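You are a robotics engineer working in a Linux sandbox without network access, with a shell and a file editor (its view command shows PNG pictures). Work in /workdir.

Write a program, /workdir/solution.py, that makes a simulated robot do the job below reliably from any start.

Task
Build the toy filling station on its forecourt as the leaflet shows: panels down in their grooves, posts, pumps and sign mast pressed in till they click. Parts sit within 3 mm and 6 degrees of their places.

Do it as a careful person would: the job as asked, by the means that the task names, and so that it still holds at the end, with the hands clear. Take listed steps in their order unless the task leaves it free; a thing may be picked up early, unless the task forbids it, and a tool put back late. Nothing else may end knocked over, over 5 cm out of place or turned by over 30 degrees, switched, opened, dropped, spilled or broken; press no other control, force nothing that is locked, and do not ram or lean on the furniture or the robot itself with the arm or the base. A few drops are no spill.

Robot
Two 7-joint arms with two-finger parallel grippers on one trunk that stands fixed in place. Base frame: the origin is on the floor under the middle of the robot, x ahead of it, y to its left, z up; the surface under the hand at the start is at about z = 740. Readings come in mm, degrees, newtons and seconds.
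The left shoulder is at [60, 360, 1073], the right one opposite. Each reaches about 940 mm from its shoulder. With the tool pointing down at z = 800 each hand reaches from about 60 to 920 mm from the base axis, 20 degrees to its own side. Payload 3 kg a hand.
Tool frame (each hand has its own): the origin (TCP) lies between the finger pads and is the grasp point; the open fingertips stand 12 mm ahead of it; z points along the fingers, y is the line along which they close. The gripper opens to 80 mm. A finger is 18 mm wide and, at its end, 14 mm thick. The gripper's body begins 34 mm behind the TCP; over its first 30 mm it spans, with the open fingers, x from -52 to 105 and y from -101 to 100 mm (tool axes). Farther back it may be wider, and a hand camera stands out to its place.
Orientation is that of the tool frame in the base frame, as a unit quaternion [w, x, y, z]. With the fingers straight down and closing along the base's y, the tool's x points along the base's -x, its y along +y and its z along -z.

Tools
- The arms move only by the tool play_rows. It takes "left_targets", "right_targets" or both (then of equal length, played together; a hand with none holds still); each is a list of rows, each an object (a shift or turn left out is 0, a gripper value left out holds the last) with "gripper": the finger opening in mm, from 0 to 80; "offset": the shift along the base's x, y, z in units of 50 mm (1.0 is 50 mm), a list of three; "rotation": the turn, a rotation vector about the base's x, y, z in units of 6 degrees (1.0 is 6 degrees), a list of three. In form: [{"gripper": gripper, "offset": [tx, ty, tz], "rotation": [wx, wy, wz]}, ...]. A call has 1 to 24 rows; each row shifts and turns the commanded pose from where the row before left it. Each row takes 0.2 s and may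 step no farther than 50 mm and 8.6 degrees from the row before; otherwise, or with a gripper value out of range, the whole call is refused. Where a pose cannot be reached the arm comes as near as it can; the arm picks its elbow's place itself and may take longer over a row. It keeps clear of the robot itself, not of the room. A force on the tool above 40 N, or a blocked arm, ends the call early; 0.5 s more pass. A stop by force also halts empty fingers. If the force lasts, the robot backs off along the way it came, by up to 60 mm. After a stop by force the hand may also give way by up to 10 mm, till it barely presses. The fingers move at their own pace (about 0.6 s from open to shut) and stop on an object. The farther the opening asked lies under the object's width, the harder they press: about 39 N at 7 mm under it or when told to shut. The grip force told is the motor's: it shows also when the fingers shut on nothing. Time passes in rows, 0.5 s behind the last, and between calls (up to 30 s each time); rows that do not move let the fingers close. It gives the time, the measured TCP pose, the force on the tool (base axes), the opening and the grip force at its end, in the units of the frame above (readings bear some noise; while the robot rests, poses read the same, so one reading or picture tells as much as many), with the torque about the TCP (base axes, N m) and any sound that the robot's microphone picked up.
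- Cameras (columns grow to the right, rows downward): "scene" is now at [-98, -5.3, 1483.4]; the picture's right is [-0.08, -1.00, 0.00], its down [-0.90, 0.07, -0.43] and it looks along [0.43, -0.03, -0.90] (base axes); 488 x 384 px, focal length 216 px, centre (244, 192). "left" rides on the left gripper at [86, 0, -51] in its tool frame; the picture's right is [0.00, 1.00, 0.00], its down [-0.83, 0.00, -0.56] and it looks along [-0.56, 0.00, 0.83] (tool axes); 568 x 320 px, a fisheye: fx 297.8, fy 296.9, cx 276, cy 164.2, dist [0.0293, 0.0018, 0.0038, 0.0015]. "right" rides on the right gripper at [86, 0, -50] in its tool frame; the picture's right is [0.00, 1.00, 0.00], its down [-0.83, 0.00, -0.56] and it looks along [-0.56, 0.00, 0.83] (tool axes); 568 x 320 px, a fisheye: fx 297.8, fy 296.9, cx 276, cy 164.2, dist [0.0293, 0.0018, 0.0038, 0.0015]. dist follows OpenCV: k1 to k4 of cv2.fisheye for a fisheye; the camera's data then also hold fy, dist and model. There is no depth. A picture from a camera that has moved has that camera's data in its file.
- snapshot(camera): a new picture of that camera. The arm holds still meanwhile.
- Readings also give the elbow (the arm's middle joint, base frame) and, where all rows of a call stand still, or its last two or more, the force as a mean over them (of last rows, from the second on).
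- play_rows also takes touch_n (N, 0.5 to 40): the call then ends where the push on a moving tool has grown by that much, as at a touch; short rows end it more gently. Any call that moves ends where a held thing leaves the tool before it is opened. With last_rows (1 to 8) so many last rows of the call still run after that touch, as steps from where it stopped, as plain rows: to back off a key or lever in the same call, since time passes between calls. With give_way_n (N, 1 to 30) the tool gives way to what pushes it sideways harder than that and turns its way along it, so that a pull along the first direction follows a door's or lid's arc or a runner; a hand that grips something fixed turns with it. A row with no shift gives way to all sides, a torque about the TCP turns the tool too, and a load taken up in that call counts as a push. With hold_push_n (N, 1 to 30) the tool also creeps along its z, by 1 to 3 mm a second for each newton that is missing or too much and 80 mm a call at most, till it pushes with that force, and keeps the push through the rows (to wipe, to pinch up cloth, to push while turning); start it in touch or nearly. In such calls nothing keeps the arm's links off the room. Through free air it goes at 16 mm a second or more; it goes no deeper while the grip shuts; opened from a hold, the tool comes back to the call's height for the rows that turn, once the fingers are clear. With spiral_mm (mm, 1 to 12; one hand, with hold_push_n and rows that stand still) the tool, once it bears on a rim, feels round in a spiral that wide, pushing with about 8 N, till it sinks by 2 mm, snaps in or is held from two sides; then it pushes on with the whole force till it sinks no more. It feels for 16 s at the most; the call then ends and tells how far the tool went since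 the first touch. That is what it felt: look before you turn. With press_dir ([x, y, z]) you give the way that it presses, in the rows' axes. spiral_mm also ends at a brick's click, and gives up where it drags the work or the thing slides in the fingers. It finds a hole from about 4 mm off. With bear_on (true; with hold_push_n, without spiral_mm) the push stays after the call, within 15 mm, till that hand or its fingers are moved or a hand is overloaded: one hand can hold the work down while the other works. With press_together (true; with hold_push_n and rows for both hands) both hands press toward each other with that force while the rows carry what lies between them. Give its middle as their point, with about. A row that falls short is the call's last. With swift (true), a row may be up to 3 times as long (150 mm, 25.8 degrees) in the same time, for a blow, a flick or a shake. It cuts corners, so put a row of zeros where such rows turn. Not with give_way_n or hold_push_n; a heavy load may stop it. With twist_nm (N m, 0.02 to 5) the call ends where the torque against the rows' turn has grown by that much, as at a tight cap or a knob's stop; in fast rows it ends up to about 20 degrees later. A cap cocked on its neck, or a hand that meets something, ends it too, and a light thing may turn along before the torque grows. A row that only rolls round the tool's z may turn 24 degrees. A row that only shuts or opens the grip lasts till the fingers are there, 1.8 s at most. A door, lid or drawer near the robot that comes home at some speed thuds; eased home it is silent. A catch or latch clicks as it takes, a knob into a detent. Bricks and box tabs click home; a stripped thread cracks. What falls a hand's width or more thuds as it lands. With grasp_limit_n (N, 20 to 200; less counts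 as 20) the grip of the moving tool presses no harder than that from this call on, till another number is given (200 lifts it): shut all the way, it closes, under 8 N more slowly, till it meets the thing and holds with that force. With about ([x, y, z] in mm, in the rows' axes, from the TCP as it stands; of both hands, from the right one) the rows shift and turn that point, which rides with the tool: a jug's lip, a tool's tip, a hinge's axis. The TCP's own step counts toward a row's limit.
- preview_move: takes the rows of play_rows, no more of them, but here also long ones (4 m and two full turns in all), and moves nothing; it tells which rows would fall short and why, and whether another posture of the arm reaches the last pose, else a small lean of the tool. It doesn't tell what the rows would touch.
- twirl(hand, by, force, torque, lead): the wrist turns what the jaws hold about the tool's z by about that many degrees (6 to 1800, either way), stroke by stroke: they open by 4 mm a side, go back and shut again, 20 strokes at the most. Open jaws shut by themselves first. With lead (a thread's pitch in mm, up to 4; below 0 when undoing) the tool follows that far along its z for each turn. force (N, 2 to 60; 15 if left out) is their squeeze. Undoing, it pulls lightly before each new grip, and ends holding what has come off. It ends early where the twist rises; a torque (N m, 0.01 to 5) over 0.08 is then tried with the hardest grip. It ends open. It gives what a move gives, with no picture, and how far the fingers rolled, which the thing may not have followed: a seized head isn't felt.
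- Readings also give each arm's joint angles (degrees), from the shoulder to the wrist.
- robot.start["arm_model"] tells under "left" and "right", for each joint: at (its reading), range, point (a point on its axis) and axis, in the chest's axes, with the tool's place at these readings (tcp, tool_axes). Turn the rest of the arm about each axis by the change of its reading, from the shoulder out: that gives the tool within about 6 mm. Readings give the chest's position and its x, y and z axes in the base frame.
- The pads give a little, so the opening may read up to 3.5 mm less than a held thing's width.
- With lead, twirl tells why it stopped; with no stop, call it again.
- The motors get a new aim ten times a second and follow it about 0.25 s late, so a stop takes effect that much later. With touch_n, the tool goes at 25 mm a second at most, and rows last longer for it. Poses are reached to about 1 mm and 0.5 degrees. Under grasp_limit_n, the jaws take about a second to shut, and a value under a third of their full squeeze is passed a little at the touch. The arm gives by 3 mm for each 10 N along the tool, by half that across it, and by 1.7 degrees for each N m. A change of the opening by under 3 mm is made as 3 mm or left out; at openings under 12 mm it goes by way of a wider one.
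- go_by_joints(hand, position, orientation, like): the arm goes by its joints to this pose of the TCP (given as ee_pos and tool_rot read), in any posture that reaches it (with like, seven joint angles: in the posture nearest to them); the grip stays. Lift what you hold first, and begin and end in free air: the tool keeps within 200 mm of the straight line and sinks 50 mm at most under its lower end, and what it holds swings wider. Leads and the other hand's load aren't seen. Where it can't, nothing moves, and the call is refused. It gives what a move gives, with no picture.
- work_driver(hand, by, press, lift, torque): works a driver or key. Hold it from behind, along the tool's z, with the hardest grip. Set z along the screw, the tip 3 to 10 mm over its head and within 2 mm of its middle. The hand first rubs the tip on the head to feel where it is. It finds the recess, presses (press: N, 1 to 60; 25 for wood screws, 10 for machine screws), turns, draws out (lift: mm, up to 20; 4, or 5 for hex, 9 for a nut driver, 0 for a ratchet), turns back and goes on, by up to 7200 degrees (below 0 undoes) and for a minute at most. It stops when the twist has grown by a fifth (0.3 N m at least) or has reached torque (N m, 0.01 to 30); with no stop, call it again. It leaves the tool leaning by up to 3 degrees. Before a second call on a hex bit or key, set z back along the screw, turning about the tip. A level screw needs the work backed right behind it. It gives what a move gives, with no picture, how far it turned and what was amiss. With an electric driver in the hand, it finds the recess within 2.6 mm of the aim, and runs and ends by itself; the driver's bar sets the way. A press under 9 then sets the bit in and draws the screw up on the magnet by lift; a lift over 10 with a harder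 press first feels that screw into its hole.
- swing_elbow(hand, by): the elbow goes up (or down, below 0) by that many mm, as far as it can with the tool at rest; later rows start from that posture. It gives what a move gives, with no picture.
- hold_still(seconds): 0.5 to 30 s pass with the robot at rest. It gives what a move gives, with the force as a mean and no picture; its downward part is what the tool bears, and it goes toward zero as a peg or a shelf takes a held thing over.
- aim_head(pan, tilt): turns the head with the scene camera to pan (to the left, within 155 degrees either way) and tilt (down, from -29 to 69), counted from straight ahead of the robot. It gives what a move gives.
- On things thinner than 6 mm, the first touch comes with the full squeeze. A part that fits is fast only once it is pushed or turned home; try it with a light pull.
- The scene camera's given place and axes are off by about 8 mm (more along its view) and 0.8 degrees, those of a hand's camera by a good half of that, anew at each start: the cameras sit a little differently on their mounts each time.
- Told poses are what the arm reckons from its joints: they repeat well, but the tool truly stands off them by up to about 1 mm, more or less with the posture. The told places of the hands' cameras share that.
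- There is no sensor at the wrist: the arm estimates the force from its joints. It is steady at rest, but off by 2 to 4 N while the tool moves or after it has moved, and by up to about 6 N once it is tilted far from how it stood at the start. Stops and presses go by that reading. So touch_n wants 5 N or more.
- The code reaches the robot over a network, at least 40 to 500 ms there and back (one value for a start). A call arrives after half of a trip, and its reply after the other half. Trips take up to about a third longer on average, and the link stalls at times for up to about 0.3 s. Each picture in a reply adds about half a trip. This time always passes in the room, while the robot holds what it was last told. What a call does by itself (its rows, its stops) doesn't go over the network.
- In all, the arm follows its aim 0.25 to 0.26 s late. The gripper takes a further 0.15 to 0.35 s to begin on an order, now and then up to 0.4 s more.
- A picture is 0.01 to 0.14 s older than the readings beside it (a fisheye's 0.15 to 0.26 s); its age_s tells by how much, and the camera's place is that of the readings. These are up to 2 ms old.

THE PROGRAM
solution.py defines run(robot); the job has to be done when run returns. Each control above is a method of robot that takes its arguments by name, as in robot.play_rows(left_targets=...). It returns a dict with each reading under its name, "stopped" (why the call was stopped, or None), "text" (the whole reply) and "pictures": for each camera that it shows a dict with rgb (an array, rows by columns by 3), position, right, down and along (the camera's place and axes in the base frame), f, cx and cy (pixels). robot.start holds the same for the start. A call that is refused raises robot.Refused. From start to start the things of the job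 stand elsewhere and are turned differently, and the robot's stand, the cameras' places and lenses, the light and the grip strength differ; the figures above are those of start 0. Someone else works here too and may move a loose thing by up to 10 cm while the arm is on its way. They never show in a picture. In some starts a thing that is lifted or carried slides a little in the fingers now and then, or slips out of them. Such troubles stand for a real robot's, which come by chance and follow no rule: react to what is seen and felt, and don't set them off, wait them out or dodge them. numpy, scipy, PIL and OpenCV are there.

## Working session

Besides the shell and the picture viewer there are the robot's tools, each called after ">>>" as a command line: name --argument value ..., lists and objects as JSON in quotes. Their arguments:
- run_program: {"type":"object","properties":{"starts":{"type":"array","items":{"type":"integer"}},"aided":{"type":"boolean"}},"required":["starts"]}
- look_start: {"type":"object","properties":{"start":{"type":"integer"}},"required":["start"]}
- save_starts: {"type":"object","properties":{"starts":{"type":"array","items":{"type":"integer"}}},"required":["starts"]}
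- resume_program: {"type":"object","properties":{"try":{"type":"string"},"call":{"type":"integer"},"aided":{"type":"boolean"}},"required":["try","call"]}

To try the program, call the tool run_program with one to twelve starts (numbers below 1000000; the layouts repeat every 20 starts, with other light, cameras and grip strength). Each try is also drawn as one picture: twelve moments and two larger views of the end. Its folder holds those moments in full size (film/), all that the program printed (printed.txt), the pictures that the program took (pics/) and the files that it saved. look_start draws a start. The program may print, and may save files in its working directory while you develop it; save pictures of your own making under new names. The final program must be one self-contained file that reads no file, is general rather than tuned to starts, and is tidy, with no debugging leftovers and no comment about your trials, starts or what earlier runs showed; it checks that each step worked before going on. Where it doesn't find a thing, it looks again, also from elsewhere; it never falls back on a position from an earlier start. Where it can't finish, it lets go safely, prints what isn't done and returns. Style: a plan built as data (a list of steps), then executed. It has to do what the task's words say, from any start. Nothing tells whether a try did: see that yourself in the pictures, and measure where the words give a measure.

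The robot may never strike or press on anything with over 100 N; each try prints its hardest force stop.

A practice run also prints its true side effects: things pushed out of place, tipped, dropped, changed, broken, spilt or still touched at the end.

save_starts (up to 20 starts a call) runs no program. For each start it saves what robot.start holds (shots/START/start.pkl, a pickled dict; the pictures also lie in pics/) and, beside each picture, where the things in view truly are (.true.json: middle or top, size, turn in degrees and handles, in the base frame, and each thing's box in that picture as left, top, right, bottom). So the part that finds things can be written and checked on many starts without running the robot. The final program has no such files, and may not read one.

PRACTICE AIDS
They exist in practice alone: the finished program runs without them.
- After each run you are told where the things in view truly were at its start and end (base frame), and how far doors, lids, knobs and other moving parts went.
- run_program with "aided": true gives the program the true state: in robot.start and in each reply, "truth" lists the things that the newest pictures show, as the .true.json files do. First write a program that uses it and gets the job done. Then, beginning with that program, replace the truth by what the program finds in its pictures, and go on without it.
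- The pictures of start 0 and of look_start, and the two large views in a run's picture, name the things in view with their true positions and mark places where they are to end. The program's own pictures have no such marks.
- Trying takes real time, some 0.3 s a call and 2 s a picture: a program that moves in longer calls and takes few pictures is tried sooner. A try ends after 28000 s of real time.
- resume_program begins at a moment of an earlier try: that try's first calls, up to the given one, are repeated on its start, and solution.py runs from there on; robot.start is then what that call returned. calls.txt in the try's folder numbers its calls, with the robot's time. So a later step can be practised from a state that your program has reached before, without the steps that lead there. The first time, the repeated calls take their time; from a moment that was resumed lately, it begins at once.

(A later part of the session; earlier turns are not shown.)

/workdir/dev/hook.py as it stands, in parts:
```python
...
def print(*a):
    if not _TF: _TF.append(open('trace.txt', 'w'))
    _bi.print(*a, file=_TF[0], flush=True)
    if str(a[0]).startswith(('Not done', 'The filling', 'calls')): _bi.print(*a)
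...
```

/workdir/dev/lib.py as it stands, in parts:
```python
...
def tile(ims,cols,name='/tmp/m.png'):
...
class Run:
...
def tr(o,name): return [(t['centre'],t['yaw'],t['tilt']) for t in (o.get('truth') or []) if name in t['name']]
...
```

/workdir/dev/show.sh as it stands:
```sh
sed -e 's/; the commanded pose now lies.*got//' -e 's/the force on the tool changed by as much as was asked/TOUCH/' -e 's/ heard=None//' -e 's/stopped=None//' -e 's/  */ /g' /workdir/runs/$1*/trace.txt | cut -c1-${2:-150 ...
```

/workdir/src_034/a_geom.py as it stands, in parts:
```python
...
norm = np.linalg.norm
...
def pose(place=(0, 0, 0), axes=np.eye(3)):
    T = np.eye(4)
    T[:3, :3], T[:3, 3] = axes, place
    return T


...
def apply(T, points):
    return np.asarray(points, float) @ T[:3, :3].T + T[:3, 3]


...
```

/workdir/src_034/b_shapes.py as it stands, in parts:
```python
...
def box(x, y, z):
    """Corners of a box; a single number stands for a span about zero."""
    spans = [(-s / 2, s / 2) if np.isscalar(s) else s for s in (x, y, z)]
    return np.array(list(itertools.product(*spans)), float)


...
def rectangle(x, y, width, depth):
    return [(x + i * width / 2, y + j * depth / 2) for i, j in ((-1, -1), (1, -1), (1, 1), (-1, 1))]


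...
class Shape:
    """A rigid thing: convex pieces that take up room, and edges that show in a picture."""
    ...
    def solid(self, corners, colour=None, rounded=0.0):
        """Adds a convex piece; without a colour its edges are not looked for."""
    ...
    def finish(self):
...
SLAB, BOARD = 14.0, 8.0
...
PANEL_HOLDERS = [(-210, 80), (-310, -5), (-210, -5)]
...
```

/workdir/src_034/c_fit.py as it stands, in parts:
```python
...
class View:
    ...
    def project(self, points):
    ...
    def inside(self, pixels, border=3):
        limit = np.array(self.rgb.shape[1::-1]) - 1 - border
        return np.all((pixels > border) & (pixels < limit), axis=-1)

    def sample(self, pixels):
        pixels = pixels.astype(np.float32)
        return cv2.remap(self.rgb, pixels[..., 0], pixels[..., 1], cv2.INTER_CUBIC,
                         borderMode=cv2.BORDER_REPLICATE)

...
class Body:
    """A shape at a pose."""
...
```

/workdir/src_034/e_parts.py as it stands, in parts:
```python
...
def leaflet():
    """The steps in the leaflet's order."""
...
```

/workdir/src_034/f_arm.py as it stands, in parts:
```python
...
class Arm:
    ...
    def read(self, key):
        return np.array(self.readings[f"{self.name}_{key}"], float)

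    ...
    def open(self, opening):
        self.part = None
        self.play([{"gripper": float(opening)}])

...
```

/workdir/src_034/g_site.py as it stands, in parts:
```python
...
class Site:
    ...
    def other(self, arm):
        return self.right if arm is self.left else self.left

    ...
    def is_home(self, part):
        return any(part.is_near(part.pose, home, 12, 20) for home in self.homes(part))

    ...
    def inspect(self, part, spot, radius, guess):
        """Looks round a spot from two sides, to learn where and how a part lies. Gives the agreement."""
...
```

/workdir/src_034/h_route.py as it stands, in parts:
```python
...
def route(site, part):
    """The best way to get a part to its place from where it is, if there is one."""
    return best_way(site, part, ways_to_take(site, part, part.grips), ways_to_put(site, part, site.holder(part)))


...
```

View /tmp/m.png

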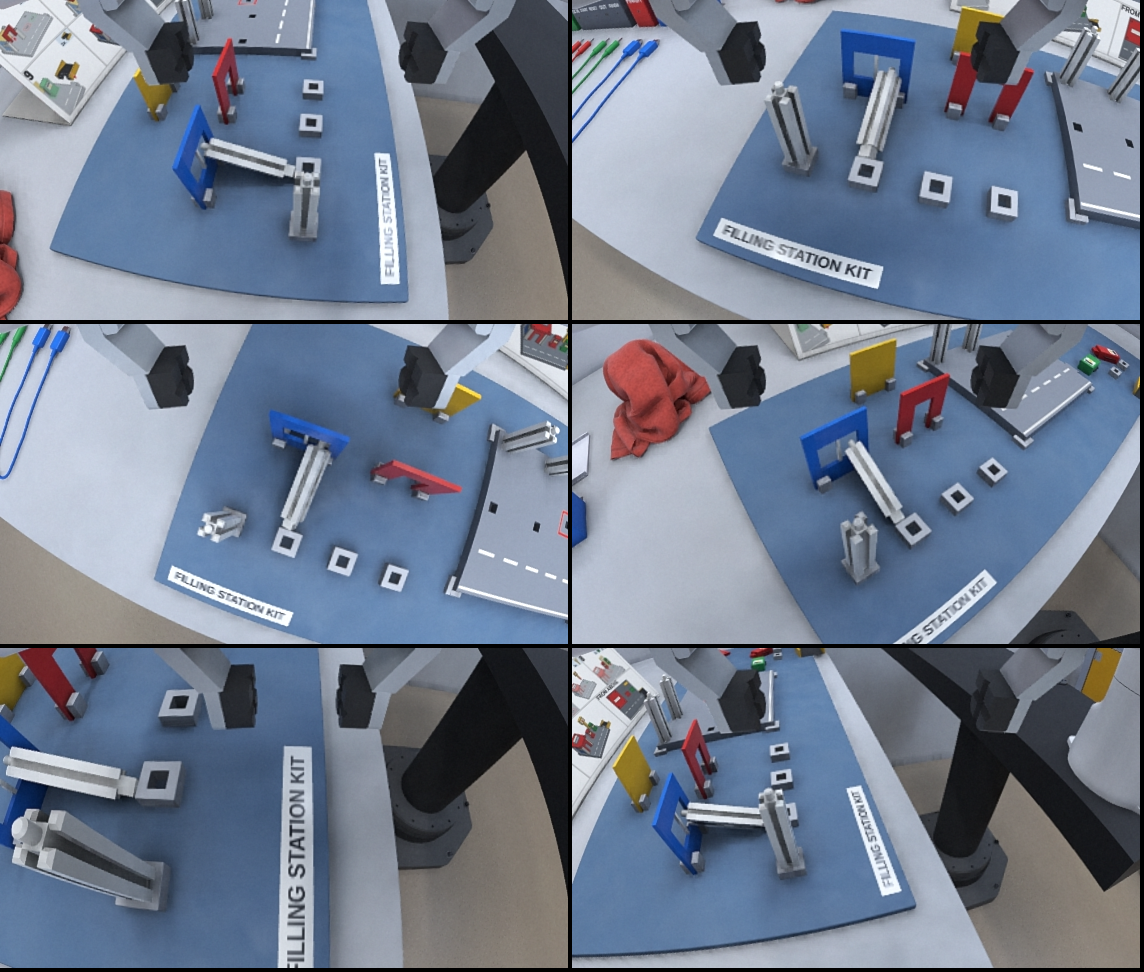

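```bash
cd /workdir && cat src/d_find.py; sed -n '/^def holders_shape/,/^def hand_shape/p' src/b_shapes.py | head -80
```

```text
# ---------------------------------------------------------------- finding things in pictures

def rough_forecourt(view, height):
    """Finds the grey forecourt on its blue board. Gives its pose and how alike the picture is."""
    step, half = 5.0, 100
    x, y = np.meshgrid(np.arange(-300, 1500, step), np.arange(-900, 900, step))
    pixels = view.project(np.dstack([x, y, np.full_like(x, height)]))
    red, _, blue = np.moveaxis(view.sample(pixels), -1, 0)
    blueness = (np.clip((blue - red) / (blue + 20), 0.0, 0.4) * view.inside(pixels)).astype(np.float32)
    grid = np.dstack([*np.meshgrid(*[np.arange(-half, half + 1) * step] * 2), np.zeros((2 * half + 1,) * 2)])
    tries = []
    for angle in range(-150, -29, 3):
        local = apply(turn("z", -angle), grid)[..., :2]
        beyond = (np.abs(local - BOARD_MIDDLE) - np.divide(BOARD_SIZE, 2)).max(2)
        slab = (np.abs(local) < (115, 90)).all(2)
        kinds = (slab, (beyond < 0) & ~slab, (beyond >= 0) & (beyond < 40))
        template = sum(weight * kind / kind.sum() for weight, kind in zip((-0.5, 1.0, -0.5), kinds))
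        scores = cv2.matchTemplate(blueness, template.astype(np.float32), cv2.TM_CCORR)
        _, score, _, (column, row) = cv2.minMaxLoc(scores)
        at = row + half, column + half
        tries.append((score / 0.3, shift(x[at], y[at], height) @ turn("z", angle)))
    return max(tries, key=lambda t: t[0])


class Finder:
    """Finds where in a picture a part's edges could lie, leaving out what is known."""

    REACH = 28

    def __init__(self, view, part, known, ground):
        self.view, self.part, self.ground = view, part, ground
        self.grey = part.colour == "grey"
        free = np.ones(view.rgb.shape[:2], np.float32)
        for body in [*view.screens, *(other for other in known if self.grey or other.colour == part.colour)]:
            if view.inside(view.project(body.middle), -60):
                for piece in body.shape.pieces:
                    corners = view.project(apply(body.pose, piece)).round().astype(np.int32)
                    cv2.fillConvexPoly(free, cv2.convexHull(corners), 0)
        free = cv2.erode(free, np.ones((7, 7)))
        image = view.rgb / 12 if self.grey else 5 * tone(view.rgb, part.colour)[..., None]
        down, right = np.gradient(image, axis=(0, 1))
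        maps = []
        for angle in np.arange(16) * np.pi / 8:
            across, along = np.cos(angle) * right + np.sin(angle) * down, np.cos(angle) * down - np.sin(angle) * right
            fall = norm(across, axis=2) if self.grey else -across[..., 0]
            clear = (np.clip(fall - norm(along, axis=2), 0, 1) * free).astype(np.float32)
            clear = cv2.GaussianBlur(cv2.dilate(clear, np.ones((3, 3))), (0, 0), 1.0)
            maps.append(np.pad(clear - 0.5 * cv2.blur(clear, (21, 21)), self.REACH))
        maps = np.array(maps)
        self.windows = np.lib.stride_tricks.sliding_window_view(maps, (2 * self.REACH + 1,) * 2, (1, 2))
        self.busy = (maps.max(0) > 0.4)[self.REACH:, self.REACH:]

    def spots(self):
        """Places all over the picture, as far as they are near and show edges of the part's colour."""
        height, width = self.view.rgb.shape[:2]
        step = 2 * self.REACH
        for top, left in itertools.product(range(0, height - 10, step), range(0, width - 10, step)):
            spot = self.view.on_level(np.add((left, top), self.REACH), self.ground.pose[2, 3])
            near = self.busy[max(top - 20, 0):top + step + 20, max(left - 20, 0):left + step + 20]
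            if norm(spot - self.view.pose[:3, 3]) < 450 and near.sum() > 150:
                yield spot

    def scan(self, at):
        """Shifts a pose sideways to where it matches best nearby. Gives the score and that pose."""
        guess = Body(self.part.shape, at)
        edges = visible_edges(self.view, guess, [guess])
        used = np.flatnonzero(self.grey | (edges["colour"] == self.part.colour))[::2]
        column, row = edges["pixel"][used].round().astype(int).T
        facing = np.round(np.arctan2(*edges["across"][used].T[::-1]) * 8 / np.pi).astype(int) % 16
        weight = np.bincount(edges["line"])[edges["line"][used]].astype(np.float32) ** -0.5
        scores = np.einsum("n,nij->ji", weight, self.windows[facing, row, column, ::2, ::2]) / (weight.sum() + 2)
        best = 2 * np.array(np.unravel_index(scores.argmax(), scores.shape)) - self.REACH
        there = self.view.on_level(self.view.project(guess.middle) + best, guess.middle[2])
        return scores.max(), shift(*(there - guess.middle)) @ at

    def sightings(self, spots, attitudes):
        """The best match near each spot, for each attitude and heading."""
        found = []
        for spot, attitude in itertools.product(spots, attitudes):
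            for yaw in range(0, 360 // len(self.part.twins) if abs(attitude[2, 2]) > 0.99 else 360, 8):
                guess = Body(self.part.shape, lay(self.part.shape, turn("z", yaw) @ attitude, spot, self.ground))
                centre = self.view.on_level(self.view.project(spot), guess.middle[2])
                found.append(self.scan(shift(*(centre - guess.middle)) @ guess.pose))
        return found

    def confirm(self, score, at, eye):
        """Adds this picture's word to a sighting from another eye, and moves it to where the two agree."""
        middle, own_eye = apply(at, self.part.shape.middle), self.view.pose[:3, 3]
        own_score, own = self.scan(at)
        rays = np.column_stack([middle - eye, own_eye - apply(own, self.part.shape.middle)])
        lengths = np.linalg.lstsq(rays, own_eye - eye, rcond=None)[0]
        own_score *= np.exp(-(norm(rays @ lengths - own_eye + eye) / 6) ** 2)
        return score + own_score, (shift(*(lengths[0] - 1) * rays[:, 0]) @ at if own_score > score / 3 else at)


def likeliest(part, sightings, most):
    """The poses of the best sightings that differ from each other."""
    best = []
    for score, at in sorted(sightings, key=lambda sighting: -sighting[0]):
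        if len(best) == most or score < 0.15:
            break
        if not any(part.is_near(at, other, 12, 15) for _, other in best):
            best.append((score, at))
    return best


def on_board(spot, ground):
    return (np.abs(apply(inv(ground.pose), spot)[:2] - BOARD_MIDDLE) < np.divide(BOARD_SIZE, 2)).all()


def lay(shape, attitude, spot, ground):
    """The pose of a shape in this attitude, on the ground with its middle over the spot."""
    on_slab = (np.abs(apply(inv(ground.pose), spot)[:2]) < (115, 90)).all()
    level = ground.pose[2, 3] - SLAB * (not on_slab) - BOARD * (not on_board(spot, ground))
    middle = apply(attitude, shape.middle)
    return shift(*(spot - middle)[:2], level - (shape.corners @ attitude[2, :3]).min()) @ attitude


def holders_shape():
    """The sockets, clips and corner brackets on the kit's board."""
    shape = Shape()
    for x, y in POST_HOLDERS:
        shape.solid(box(21, 21, (-SLAB, -3)) + (x, y, 0))
    for (x, y), side in itertools.product(PANEL_HOLDERS, (-22, 22)):
        shape.solid(box(12, 19, (-SLAB, 2)) + (x + side, y, 0))
    for x, y, width, depth in ((245, 90, 22, 22), (245, -100, 28, 20), (315, -100, 28, 20)):
        shape.solid(box(width, depth, (-SLAB, -3)) + (x, y, 0))
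    for x, y in rectangle(0, 0, 219, 169):
        shape.solid(box(21, 21, (-SLAB, -6)) + (x, y, 0))
    return shape.finish()


def post_shape():
    shape = Shape().solid(box(10, 10, (-PEG, 0)), "grey").solid(box(8, 8, (0, POST_HEIGHT)))
    for x, y in rectangle(0, 0, 10.45, 10.45):
        shape.solid(box(5.6, 5.6, (0, POST_HEIGHT)) + (x, y, 0), "grey")
    return shape.solid(box(6.2, 6.2, (POST_HEIGHT - 2, POST_HEIGHT + PIN)), "grey", 3.0).finish()


def panel_shape(colour, opening=0.0, sill=0.0, lintel=0.0):
    shape = Shape()
    for x, z in (((-31.4, -opening / 2), (0, 68.8)), ((opening / 2, 31.4), (0, 68.8)),
                 (opening, (0, sill)), (opening, (lintel, 68.8))):
        if x and z[1]:
            shape.solid(box(x, 4, z), colour)
    return shape.finish()


def roof_shape():
    shape = Shape(3.0).solid(box(92, 92, (0, 8)), "red").solid(box(53.8, 15.9, (8, 28)), "grey", 1.0)
    for x, y in rectangle(0, 0, 72, 72):
        shape.mark(circle(x, y, 3.7), shift(z=8), "grey")
    return shape.finish()


def mast_shape():
    shape = Shape().solid(box(10, 10, (-PEG, 0)), "yellow").solid(box(13.5, 13.5, (0, 61.8)), "yellow")
    shape.solid(box(39.8, 14.2, (61.8, 95.7)), "yellow", 2.5)
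    for side in (FRONT, BACK):
        shape.mark(rectangle(0, 78.8, 34.25, 28.25), side @ shift(z=7.35), "pale")
    return shape.finish()


def pump_shape(colour):
    shape = Shape().solid(box(15.85, 7.95, (-PEG, 0)), colour).solid(box(27.85, 19.7, (0, 53.65)), colour, 2.4)
    for side in (FRONT, BACK):
        shape.mark(rectangle(0, 37.85, 20.15, 22.15), side @ shift(z=10.25), "pale")
    return shape.finish()


def ramp_shape():
    shape = Shape()
    for side in (-1, 1):
        shape.solid(box((0.3, 55.1), (28.05, 31.8), (0, 20)) * (1, side, 1), "yellow")
        shape.solid(prism([(0.1, 11.25), (12.1, 16.8), (12.1, 28.05), (0.1, 28.05)], 0, SLAB) * (1, side, 1), "grey")
    for face, length in ((shift(z=SLAB), 12.1), (shift(12.1, 0, SLAB) @ turn("y", 20.8), 39.5), (turn("x", 180), 49)):
        shape.seam((0, 28.05), (length, 28.05), face, "yellow")
        shape.seam((length, -28.05), (0, -28.05), face, "yellow")
    slope = [(x, y, z) for x, z in ((12.1, 0), (49, 0), (12.1, SLAB)) for y in (-28.05, 28.05)]
    return shape.solid(np.array(slope, float), "grey").finish()


@functools.lru_cache(maxsize=None)
def fingers_shape(gap):
    shape = Shape()
    for side in (-1, 1):
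        for corners in (box(18, (0, 15), (-10, 12)),
                        np.vstack([box(18, (3, 15), (-11, -10)), box(21, (8, 27), (-35, -22))])):
            shape.solid((corners + (0, gap / 2, 0)) * (1, side, 1))
    return shape.finish()


def hand_shape():
```

```bash
cd /workdir && sh dev/show.sh 035_start350 150 | awk '/^== yellow wall/{on=1} /^== blue/{on=0} on' | grep -v "push h\|vantage\|snap\|sits\|LOST" | awk 'NR<14 || !/v=1 n=1/' | head -60
```

```text
== yellow wall 388.5
 [255] route 0.3s l w4.0 at[ 0. 0. 60.] lean0 yaw-90 c0.1+0.0 -> l w4.0 at[ 0. 0. 60.] lean0 yaw-90 c0.1+0.6 
 [267] FORCED DROP yellow wall
yellow wall: it slipped out of the fingers
 [276] refit_lying yellow wall 0.07 v=2 n=9 [685. 251. 782.] err 55 tilt 0/0 d=248
 [276] refit_lying yellow wall 0.52 v=2 n=7 [684. 199. 781.] err 4 tilt 90/0 d=243
 [282] refit_lying yellow wall 0.53 v=2 n=7 [685. 199. 781.] err 3 tilt 91/0 d=201
 [282] refit_lying yellow wall 0.53 v=2 n=7 [685. 199. 781.] err 3 tilt 91/0 d=201
 [285] refit_lying yellow wall 0.00 v=1 n=1 [656. 171. 749.] err 49 tilt 90/0 d=269
 [285] refit_lying yellow wall 0.00 v=1 n=1 [656. 170. 749.] err 50 tilt 90/0 d=270
 [285] refit_lying yellow wall 0.00 v=1 n=1 [658. 196. 749.] err 42 tilt 90/0 d=264
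 [285] refit_lying yellow wall 0.00 v=1 n=1 [656. 199. 749.] err 43 tilt 90/0 d=264
 [285] refit_lying yellow wall 0.00 v=1 n=1 [660. 173. 749.] err 47 tilt 90/0 d=269
 [288] refit_lying red door 0.63 v=1 n=5 [600. 250. 782.] err 0 tilt 0/0 d=257
 [334] NO ROUTE
 [334] detour l w4.0 at[24. 0. 9.] lean1 yaw-91 c0.1+0.0 -> l w4.0 at[24. 0. 9.] lean0 yaw-90 c1.3+0.0 [467.16 124.23 802.66]
 [339] refit_lying yellow wall 0.86 v=1 n=5 [684. 191. 781.] err 6 tilt 91/0 d=175
 [339] NO ROUTE
 [339] detour l w4.0 at[24. 0. 9.] lean2 yaw-92 c0.1+0.0 -> l w4.0 at[24. 0. 9.] lean0 yaw-90 c1.3+0.0 [467.16 124.23 802.66]
 [341] refit_lying yellow wall 0.00 v=1 n=5 [684. 191. 781.] err 6 tilt 91/0 d=169
 [347] refit_lying yellow wall 0.29 v=2 n=9 [654. 183. 790.] err 33 tilt 90/0 d=233
 [347] refit_lying yellow wall 0.77 v=2 n=7 [684. 196. 782.] err 1 tilt 93/0 d=242
 [347] NO ROUTE
 [347] detour l w4.0 at[24. 0. 9.] lean3 yaw-91 c0.1+0.0 -> l w4.0 at[24. 0. 9.] lean0 yaw-90 c1.3+0.0 [467.16 124.23 802.66]
 [350] refit_lying yellow wall 0.00 v=1 n=5 [684. 196. 782.] err 1 tilt 93/0 d=169
 [356] refit_lying yellow wall 0.15 v=2 n=9 [718. 214. 745.] err 53 tilt 90/0 d=284
 [356] refit_lying yellow wall 0.51 v=2 n=7 [684. 199. 781.] err 4 tilt 90/0 d=243
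 [362] refit_lying yellow wall 0.50 v=2 n=7 [684. 199. 781.] err 3 tilt 89/0 d=201
 [362] refit_lying yellow wall 0.50 v=2 n=7 [684. 199. 781.] err 3 tilt 89/0 d=201
 [405] refit_lying green pump 0.66 v=1 n=5 [ 543. -135. 758.] err 1 tilt 89/90 d=313
 [414] NO ROUTE
 [414] detour l w4.0 at[24. 0. 60.] lean1 yaw-91 c0.1+0.0 -> l w4.0 at[24. 0. 60.] lean0 yaw-90 c1.3+0.0 [467.16 124.43 802.66]
 [419] TURNED OVER in g yellow wall 0.70 -> 0.84
 [419] refit_lying yellow wall 0.84 v=1 n=5 [684. 196. 784.] err 2 tilt 89/0 d=169
 [419] NO ROUTE
 [419] detour l w4.0 at[24. 0. 9.] lean1 yaw-92 c0.1+0.0 -> l w4.0 at[24. 0. 9.] lean0 yaw-90 c1.3+0.0 [467.16 124.23 802.66]
 [421] refit_lying yellow wall 0.00 v=1 n=5 [684. 196. 784.] err 2 tilt 89/0 d=169
 [427] refit_lying yellow wall 0.31 v=2 n=9 [717. 187. 741.] err 53 tilt 90/0 d=287
 [427] refit_lying yellow wall 0.79 v=2 n=7 [684. 195. 782.] err 1 tilt 93/0 d=242
 [427] NO ROUTE
 [427] detour l w4.0 at[24. 0. 9.] lean3 yaw-91 c0.1+0.0 -> l w4.0 at[24. 0. 9.] lean0 yaw-90 c1.3+0.0 [467.16 124.23 802.66]
 [430] refit_lying yellow wall 0.00 v=1 n=5 [684. 195. 782.] err 1 tilt 93/0 d=169
 [436] refit_lying yellow wall 0.05 v=2 n=9 [685. 252. 783.] err 56 tilt 0/0 d=249
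 [436] refit_lying yellow wall 0.44 v=2 n=7 [688. 199. 779.] err 6 tilt 90/0 d=245
 [442] TURNED OVER in g yellow wall 0.34 -> 0.55
 [442] refit_lying yellow wall 0.55 v=2 n=7 [684. 199. 785.] err 5 tilt 90/0 d=194
 [442] refit_lying yellow wall 0.33 v=2 n=7 [686. 197. 790.] err 8 tilt 19/0 d=189
 [485] refit_lying green pump 0.63 v=1 n=5 [ 543. -136. 758.] err 1 tilt 89/90 d=312
STEP FAILED yellow wall
```

```bash
cd /workdir && sh dev/show.sh 035_start342 150 | awk '/^== post 3/{on=1} on' | grep -v "push h\|vantage\|snap\|sits\|LOST\|v=1 " | awk -F'[][]' '$2>480 && $2<1260 || /^==|FAILED/' | cut -c1-125 | head -90
```

```text
== post 3 222.6
 [481] refit_lying post 3 0.42 v=2 n=8 [567. 346. 774.] err 10 tilt 70/71 d=258
 [481] refit_lying post 3 0.47 v=2 n=7 [567. 346. 774.] err 10 tilt 70/71 d=258
 [487] refit_lying post 3 0.52 v=2 n=7 [560. 335. 769.] err 5 tilt 89/71 d=219
 [487] refit_lying post 3 0.82 v=2 n=7 [565. 337. 770.] err 1 tilt 69/71 d=219
 [487] NO ROUTE
 [487] drag l w0.0 at[30. 16. 45.] lean0 yaw-60 c0.1+0.0 [-5.18 19.32 0. ] [565. 337. 770.]
 [491] play_rows stopped=stopped in row 12 (left hand): TOUCH
 [499] refit_lying post 3 0.57 v=2 n=8 [438. 366. 757.] err 83 tilt 93/0 d=295
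 [499] refit_lying post 3 0.78 v=2 n=7 [566. 337. 770.] err 2 tilt 68/70 d=262
 [499] NO ROUTE
 [499] drag l w0.0 at[30. 16. 45.] lean0 yaw-60 c0.1+0.0 [-5.18 19.32 0. ] [566. 337. 770.]
 [503] play_rows stopped=stopped in row 11 (left hand): TOUCH
 [511] refit_lying post 3 0.55 v=2 n=8 [439. 364. 759.] err 83 tilt 89/0 d=294
 [511] refit_lying post 3 0.55 v=2 n=7 [439. 364. 759.] err 83 tilt 89/0 d=294
 [517] refit_lying post 3 0.64 v=2 n=7 [437. 357. 749.] err 91 tilt 90/0 d=240
 [517] NO ROUTE
 [517] drag l w0.0 at[ -1. -25. 34.] lean20 yaw-100 c2.1+2.3 [-18.12 -67.61 0. ] [437. 357. 749.]
 [521] play_rows stopped=stopped in row 10 (left hand): TOUCH
 [530] refit_lying post 3 0.55 v=2 n=8 [436. 373. 756.] err 84 tilt 90/0 d=281
 [530] refit_lying post 3 0.55 v=2 n=7 [436. 372. 756.] err 84 tilt 90/0 d=281
 [536] refit_lying post 3 0.60 v=2 n=7 [437. 371. 758.] err 83 tilt 89/0 d=232
 [536] refit_lying post 3 0.64 v=2 n=7 [437. 371. 758.] err 83 tilt 90/0 d=232
 [536] route 3.3s l w16.0 at[ 0. -7. 8.] lean40 yaw87 c5.7+1.9 -> r w16.0 at[ 0. 0. 59.] lean0 yaw90 c13.5+0.0 meet [ 586. -1
 [552] refit_lying post 3 0.82 v=2 n=8 [565. 337. 770.] err 2 tilt 70/69 d=299
 [552] NO ROUTE
 [552] drag l w0.0 at[ 6. -31. 44.] lean0 yaw-60 c0.1+0.0 [-5.18 19.32 0. ] [565. 337. 770.]
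 [556] play_rows stopped=stopped in row 10 (left hand): TOUCH
 [564] refit_lying post 3 0.64 v=2 n=8 [438. 365. 756.] err 85 tilt 90/0 d=297
 [564] NO ROUTE
 [564] detour l w16.0 at[ 0. -10. 42.] lean30 yaw-91 c6.0+0.0 -> l w16.0 at[ 0. -10. 42.] lean30 yaw-90 c4.2+0.0 [466.95 92.0
 [579] refit_lying post 3 0.61 v=2 n=8 [437. 366. 758.] err 84 tilt 86/0 d=273
 [579] refit_lying post 3 0.63 v=2 n=7 [437. 365. 759.] err 84 tilt 85/0 d=272
 [579] route 3.4s l w16.0 at[ 0. -7. 20.] lean35 yaw-87 c11.8+2.5 -> r w16.0 at[ 0. 0. 59.] lean20 yaw-0 c15.6+0.0 meet [ 586
 [582] TURNED OVER in g post 3 0.37 -> 0.53
 [594] refit_lying post 3 0.76 v=2 n=8 [565. 337. 770.] err 2 tilt 69/69 d=298
 [594] NO ROUTE
 [594] drag l w0.0 at[ 6. -31. 45.] lean0 yaw-60 c0.1+0.0 [-5.18 19.32 0. ] [565. 337. 770.]
 [598] play_rows stopped=stopped in row 12 (left hand): TOUCH
 [606] refit_lying post 3 0.60 v=2 n=8 [438. 363. 757.] err 84 tilt 90/0 d=296
 [606] refit_lying post 3 0.62 v=2 n=7 [438. 366. 756.] err 84 tilt 90/0 d=298
 [612] refit_lying post 3 0.58 v=2 n=7 [437. 365. 756.] err 85 tilt 90/0 d=234
 [612] refit_lying post 3 0.64 v=2 n=7 [437. 365. 756.] err 85 tilt 90/0 d=234
 [612] route 3.0s l w16.0 at[ 0. 8. 11.] lean20 yaw-89 c8.9+0.3 -> r w16.0 at[ 0. 0. 59.] lean10 yaw-0 c16.0+0.0 meet [ 586. 
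 [627] refit_lying post 3 0.75 v=2 n=8 [565. 336. 769.] err 2 tilt 71/69 d=299
 [627] NO ROUTE
 [627] detour l w16.0 at[ 0. -6. 48.] lean10 yaw-2 c0.4+0.5 -> l w16.0 at[ 0. -6. 48.] lean10 yaw-90 c1.7+1.2 [466.95 85.55 7
 [640] play_rows stopped=stopped in row 5 (left hand): TOUCH
 [649] refit_lying post 3 0.69 v=2 n=7 [469. 97. 760.] err 5 tilt 83/90 d=271
 [649] route 8.9s r w16.0 at[ 0. -6. 15.] lean3 yaw-89 c3.5+0.0 -> l w16.0 at[ 0. 0. 59.] lean0 yaw-0 c13.1+0.0 meet [ 586. -
 [653] go_by_joints right True [467. 113. 940.] elbow [ 303.9 -321.1 1287.1]
STEP FAILED post 3
 [662] detour r w16.0 at[ 0. -6. 15.] lean4 yaw-88 c0.0+0.0 -> r w16.0 at[ 0. -6. 15.] lean10 yaw90 c1.1+1.4 [467.27 21.78 76
 [666] play_rows stopped=stopped in row 16 (right hand): TOUCH
== post 4 2100.4
 [675] refit_lying post 3 0.38 v=2 n=7 [475. 41. 756.] err 9 tilt 90/90 d=265
 [675] refit_lying post 3 0.52 v=2 n=7 [468. 39. 761.] err 2 tilt 90/90 d=259
 [681] refit_lying post 3 0.58 v=2 n=7 [468. 39. 761.] err 2 tilt 91/90 d=217
 [681] refit_lying post 3 0.58 v=2 n=7 [469. 39. 761.] err 2 tilt 91/90 d=217
 [684] TURNED OVER in g post 3 0.50 -> 0.86
 [689] TURNED OVER in g post 3 0.51 -> 0.61
 [705] refit_lying post 3 0.26 v=2 n=7 [835. 135. 783.] err 153 tilt 2/0 d=208
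 [705] refit_lying post 3 0.44 v=2 n=7 [808. 120. 784.] err 128 tilt 158/0 d=186
 [713] refit_lying post 3 0.29 v=2 n=7 [835. 53. 750.] err 161 tilt 91/0 d=226
 [713] refit_lying post 3 0.29 v=2 n=7 [813. 72. 750.] err 139 tilt 91/0 d=213
 [716] TURNED OVER in g post 3 0.57 -> 0.76
 [724] TURNED OVER in g post 3 0.50 -> 0.63
 [724] TURNED OVER in g post 3 0.65 -> 0.76
 [724] TURNED OVER in g post 3 0.42 -> 0.52
 [738] refit_lying post 3 0.07 v=2 n=7 [907. 58. 748.] err 231 tilt 90/0 d=231
 [738] refit_lying post 3 0.07 v=2 n=7 [907. 58. 747.] err 231 tilt 90/0 d=231
 [762] TURNED OVER in g post 3 0.49 -> 0.62
 [762] refit_lying post 3 0.62 v=2 n=7 [438. 356. 753.] err 89 tilt 94/0 d=236
 [762] refit_lying post 3 0.62 v=2 n=7 [437. 363. 752.] err 87 tilt 90/0 d=237
 [767] route 2.0s l w16.0 at[ 0. 0. 59.] lean0 yaw-90 c0.1+0.0 -> l w16.0 at[ 0. 0. 59.] lean0 yaw-90 c0.1+0.0 
 [787] held 0.68/74 0.51/142 moved [-0.13 0.13 -0.37 0.32 0.65 0.05] gap 15.6
 [810] refit_lying blue window 0.00 v=2 n=2 [603. 350. 784.] err 353 tilt 2/90 d=248
 [810] refit_lying blue window 0.00 v=2 n=1 [603. 350. 784.] err 353 tilt 2/90 d=248
 [821] refit_lying blue window 0.45 v=2 n=5 [477. 22. 751.] err 1 tilt 90/90 d=227
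 [821] refit_lying blue window 0.45 v=2 n=7 [477. 22. 750.] err 1 tilt 90/90 d=228
 [829] TURNED OVER in g blue window 0.33 -> 0.50
 [856] TURNED OVER in g blue window 0.38 -> 0.51
== yellow wall 2615.7
 [868] route 0.5s l w4.0 at[ 0. 0. 60.] lean10 yaw-90 c0.4+0.0 -> l w4.0 at[ 0. 0. 60.] lean10 yaw-90 c0.4+0.0 
 [890] refit_forecourt right 0.88 [ 1.04 1.42 0.21 0.06 -0.07 -0.05]
 [890] held 0.98/76 0.89/99 moved [ 0.75 0.37 -0.69 0.1 -0.07 0.06] gap 3.5
 [902] refit_forecourt right 0.88 [ 1.32 1.31 0.3 0.16 -0.1 -0.07]
== blue window 2666.6
 [902] route 1.5s r w62.8 at[ 0. -11. 18.] lean0 yaw-9 c1.3+0.2 -> l w4.0 at[ 0. 0. 60.] lean0 yaw-0 c0.1+0.0 meet [ 586. -12
 [909] play_rows stopped=stopped in row 4 (right hand): TOUCH
```

```bash
cd /workdir && sed -n 1,30p src/b_shapes.py | head -40; grep -n "BOARD\|HOLDERS =" src/b_shapes.py; sed -n '/^def ground_shape/,/^def holders_shape/p' src/b_shapes.py; cat > /tmp/v.py <<'E'
exec(open('/workdir/dev/lib.py').read())
ims=[]
for run in ('035_start342','035_start358','035_start361','031_start313','031_start317','031_start319'):
    R=Run(run); best=None
    for n in R.snaps[12:40]:
        try: site,arm,view=R.site(n)
        except Exception as e: continue
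        g=site.ground.pose
        P=apply(g,np.array([[x,y,-SLAB] for x in (-400,-250) for y in (-185,-150)],float))
        if view.inside(view.project(P)).all():
            d=norm(P.mean(0)-view.pose[:3,3])
            if best is None or d<best[0]: best=(d,n,site,view)
    if not best: print(run,'none'); continue
    d,n,site,view=best; g=site.ground.pose
    x,y=np.meshgrid(np.arange(-420,-220,1/3),np.arange(-130,-200,-1/3))
    pix=view.project(apply(g,np.dstack([x,y,np.full_like(x,-SLAB)]))); im=view.sample(pix)
    w=(im[...,0]>0.8*im[...,2])&(im.mean(2)>130)&(x>-405)&(y>-183)
    print(run,n,round(d),np.percentile(x[w],(0.5,99.5)).round(),np.percentile(y[w],(1,99)).round())
    ims.append(im.clip(0,255).astype(np.uint8))
tile(ims,2)
E
python /tmp/v.py
```

```text
# ---------------------------------------------------------------- shapes of the kit

def box(x, y, z):
    """Corners of a box; a single number stands for a span about zero."""
    spans = [(-s / 2, s / 2) if np.isscalar(s) else s for s in (x, y, z)]
    return np.array(list(itertools.product(*spans)), float)


def prism(outline, low, high):
    return np.array([(x, y, z) for x, y in outline for z in (low, high)], float)


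def rectangle(x, y, width, depth):
    return [(x + i * width / 2, y + j * depth / 2) for i, j in ((-1, -1), (1, -1), (1, 1), (-1, 1))]


def circle(x, y, radius, sides=12):
    return [(x + radius * np.cos(a), y + radius * np.sin(a))
            for a in (np.arange(sides) + 0.5) * 2 * np.pi / sides]


def planes_of(corners):
    return np.unique(np.round(ConvexHull(corners).equations, 5) + 0.0, axis=0)


class Shape:
    """A rigid thing: convex pieces that take up room, and edges that show in a picture."""

    def __init__(self, spacing=2.0):
        self.spacing = spacing
97:SLAB, BOARD = 14.0, 8.0
98:BOARD_SIZE, BOARD_MIDDLE = (860, 340), (20, -15)
99:WALL, ELBOW_ROOM = box((610, 700), 1000, (-SLAB - BOARD, 700)), 495.0
104:POST_HOLDERS = [(-185 - 55 * i, -95) for i in range(4)]
105:PANEL_HOLDERS = [(-210, 80), (-310, -5), (-210, -5)]
209:    shape = Shape(100.0).solid(box(2400, 1600, (-SLAB - 60, -SLAB - BOARD))).solid(WALL)
210:    return shape.solid(box(*BOARD_SIZE, (-SLAB - BOARD, -SLAB)) + (*BOARD_MIDDLE, 0)).finish()
215:    behind = np.vstack([box(900, (175, 480), (-SLAB - BOARD, -SLAB)), box(900, (350, 480), (240, 250))])
def ground_shape():
    """The table, the kit's board on it and the wall to its right."""
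    shape = Shape(100.0).solid(box(2400, 1600, (-SLAB - 60, -SLAB - BOARD))).solid(WALL)
    return shape.solid(box(*BOARD_SIZE, (-SLAB - BOARD, -SLAB)) + (*BOARD_MIDDLE, 0)).finish()


def backdrop_shape():
    """Where the hands do well to keep out: by the wall, and behind the board, where the leaflet stands."""
    behind = np.vstack([box(900, (175, 480), (-SLAB - BOARD, -SLAB)), box(900, (350, 480), (240, 250))])
    return Shape(20.0).solid(behind).solid(WALL - (15, 0, 0)).finish()


035_start342 191 158 [-395. -265.] [-183. -158.]
035_start358 182 190 [-395. -266.] [-177. -161.]
035_start361 188 229 [-401. -221.] [-183. -156.]
031_start313 141 198 [-397. -266.] [-178. -162.]
031_start317 166 188 [-394. -264.] [-176. -159.]
031_start319 168 194 [-395. -265.] [-175. -159.]
(642, 1208, 3)
```

View /tmp/m.png

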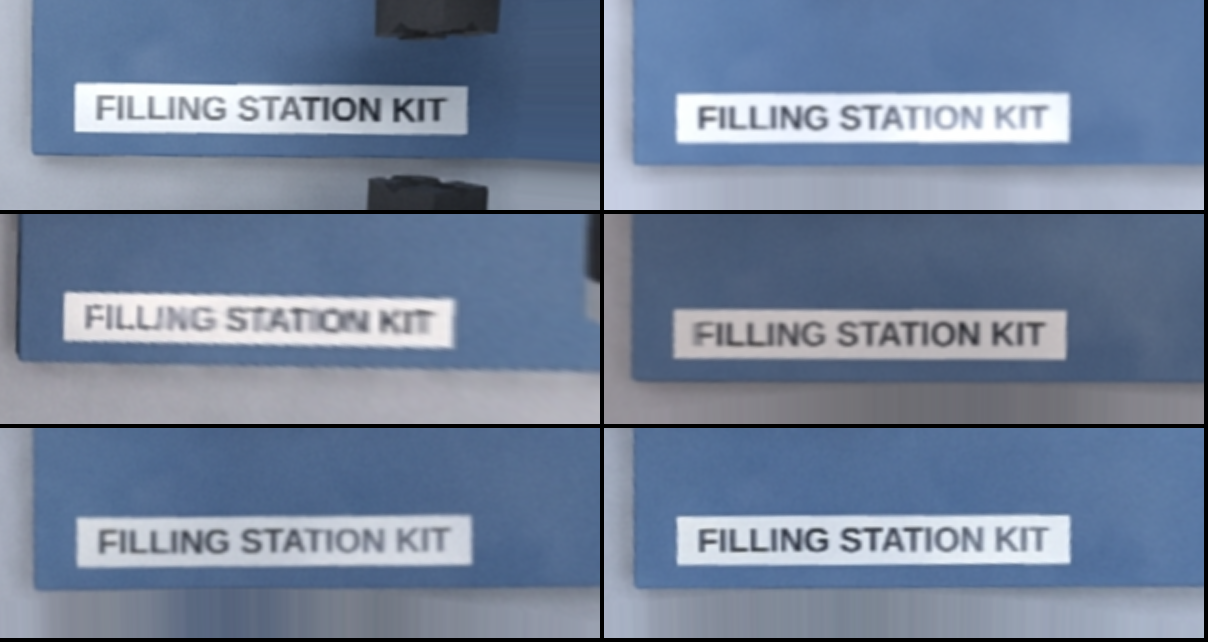

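```bash
cd /workdir && python - <<'E'
p='src/b_shapes.py'; s=open(p).read()
s=s.replace('''    for (x, y), side in itertools.product(PANEL_HOLDERS, (-22, 22)):
        shape.solid(box(12, 19, (-SLAB, 2)) + (x + side, y, 0))
''','''    for (x, y), (side, cheek) in itertools.product(PANEL_HOLDERS, rectangle(0, 0, 44, 12)):
        shape.solid(box(12, 7, (-SLAB, 2)) + (x + side, y + cheek, 0))
''')
s=s.replace('''def post_shape():''','''def label_shape():
    """The label on the kit's board, a pale strip as wide as a post."""
    return Shape().solid(box(134, 20, (-SLAB - 1, -SLAB)) + (-330, -168, 0)).finish()


def post_shape():''')
open(p,'w').write(s)
p='src/d_find.py'; s=open(p).read()
s=s.replace('''        for body in [*view.screens, *(other for other in known if self.grey or other.colour == part.colour)]:
''','''        alike = [other for other in known if self.grey or other.colour == part.colour]
        label = [Body(label_shape(), ground.pose)] if self.grey else []
        for body in [*view.screens, *alike, *label]:
''')
open(p,'w').write(s)
E
cat dev/t_insp2.py | head -30; sed -n '/^def clearance/,/^def /p' src/*.py
```

```text
"""Repeats logged first inspections after a slip: python dev/t_insp2.py SRC RUN..."""
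import sys,re; A=sys.argv[1:]
exec(open('/workdir/dev/lib.py').read().replace('/workdir/src/','/workdir/'+A[0]+'/'))
KEY = dict(zip([p.name for p in leaflet()], ['post']*4+['wall','window','door','roof','mast','red toy','green toy','ramp']))
for run in A[1:]:
    R=Run(run); L=open(R.d+'/trace.txt').read().split('\n')
    for i,l in enumerate(L):
        m=re.match(r'(.*): it slipped out',l)
        if not m: continue
        n=int(re.search(r'\[(\d+)\]',L[i-1])[1]); a,b=[k for k in R.snaps if k>n][:2]
        site,arm,v1=R.site(a,False); s2,a2,v2=R.site(b,False); p=next(q for q in site.parts if q.name==m[1])
        if p.last is None: print(run,m[1],'no last'); continue
        vs=iter([v1,v2]); site.peer=lambda *a,**k: next(vs); site.note_place=lambda p:None
        spot=np.r_[apply(p.last,p.shape.middle)[:2],site.ground.pose[2,3]+10]
        sh=site.inspect(p,spot,130,p.last); T=tr(R.log[b][2],KEY[p.name])+tr(R.log[a][2],KEY[p.name])
        t=min(T,key=lambda t:norm(p.middle-t[0])) if T else ([0,0,0],0,0)
        print(run,m[1],f'{sh:.2f} e{norm(p.middle-t[0]):.0f} tilt {np.degrees(np.arccos(np.clip(p.pose[2,2],-1,1))):.0f}/{t[2]}',flush=True)
def clearance(bodies, others, enough=30.0):
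    """The least distance between two sets of bodies, as far as it is under enough."""
    least = enough
    for one, two in itertools.product(bodies, others):
        for a, b in ((one, two), (two, one)):
            if norm(a.middle - b.middle) < a.shape.radius + b.shape.radius + least:
                points = apply(inv(b.pose) @ a.pose, a.shape.skin)
                near = (points > b.shape.corners.min(0) - least) & (points < b.shape.corners.max(0) + least)
                least = b.shape.distance(points[near.all(1)]).min(initial=least)
    return least


def visible_edges(view, body, bodies):
```

```bash
cd /workdir && cat > /tmp/v.py <<'E'
exec(open('/workdir/dev/lib.py').read())
import time
KEY = dict(zip([p.name for p in leaflet()], ['post']*4+['wall','window','door','roof','mast','red toy','green toy','ramp']))
for run,name,ns in (('035_start350','yellow wall',(276,347,356,427,436)),('035_start342','post 3',(149,167,511,564,606))):
    R=Run(run)
    for n in ns:
        a,b=[k for k in R.snaps if k<=n][-2:]
        site,arm,v1=R.site(a,False); s2,a2,v2=R.site(b,False); p=next(q for q in site.parts if q.name==name)
        vs=iter([v1,v2]); site.peer=lambda *a,**k: next(vs); site.note_place=lambda p:None
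        spot=np.r_[apply(p.last,p.shape.middle)[:2],site.ground.pose[2,3]+10]; t0=time.time()
        sh=site.inspect(p,spot,130,p.last); T=tr(R.log[b][2],KEY[p.name])+tr(R.log[a][2],KEY[p.name])
        t=min(T,key=lambda t:norm(p.middle-t[0])) if T else ([0,0,0],0,0)
        print(run,n,f'{sh:.2f} e{norm(p.middle-t[0]):.0f} tilt {np.degrees(np.arccos(np.clip(p.pose[2,2],-1,1))):.0f}/{t[2]}',round(time.time()-t0),flush=True)
        if name[0]=='y' and n==276: print(route(site,p) and 'route', site.is_home(p))
E
python /tmp/v.py
```

```text
035_start350 276 0.89 e1 tilt 180/0 17
None False
035_start350 347 0.77 e2 tilt 91/0 1
035_start350 356 0.90 e1 tilt 0/0 20
035_start350 427 0.74 e3 tilt 89/0 1
035_start350 436 0.91 e1 tilt 0/0 20
035_start342 149 0.52 e54 tilt 5/71 38
035_start342 167 0.45 e29 tilt 24/71 40
035_start342 511 0.51 e7 tilt 90/71 38
035_start342 564 0.53 e10 tilt 70/69 35
035_start342 606 0.51 e10 tilt 90/69 36
```

```bash
cd /workdir && rm -rf src_036 && cp -r src src_036 && cat src/*.py > solution.py && awk 'length>120' solution.py | wc -l && python -c "import solution" && (python -m pyflakes solution.py 2>/dev/null; true) && grep -n "open(\|pickle\|truth\|print(" solution.py | grep -v "\.open(\|def open" ; md5sum solution.py
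```

```text
0
1711:        print("a click is missing, though the parts within reach were pressed again")
1757:            print(f"{part.name}: {trouble}")
1791:        print(trouble)
1794:    print("Not done: " + ", ".join(undone) if undone else "The filling station is built.")
e1a67e59a2f5eb2e3a71462ab2e4d9f1  solution.py
```

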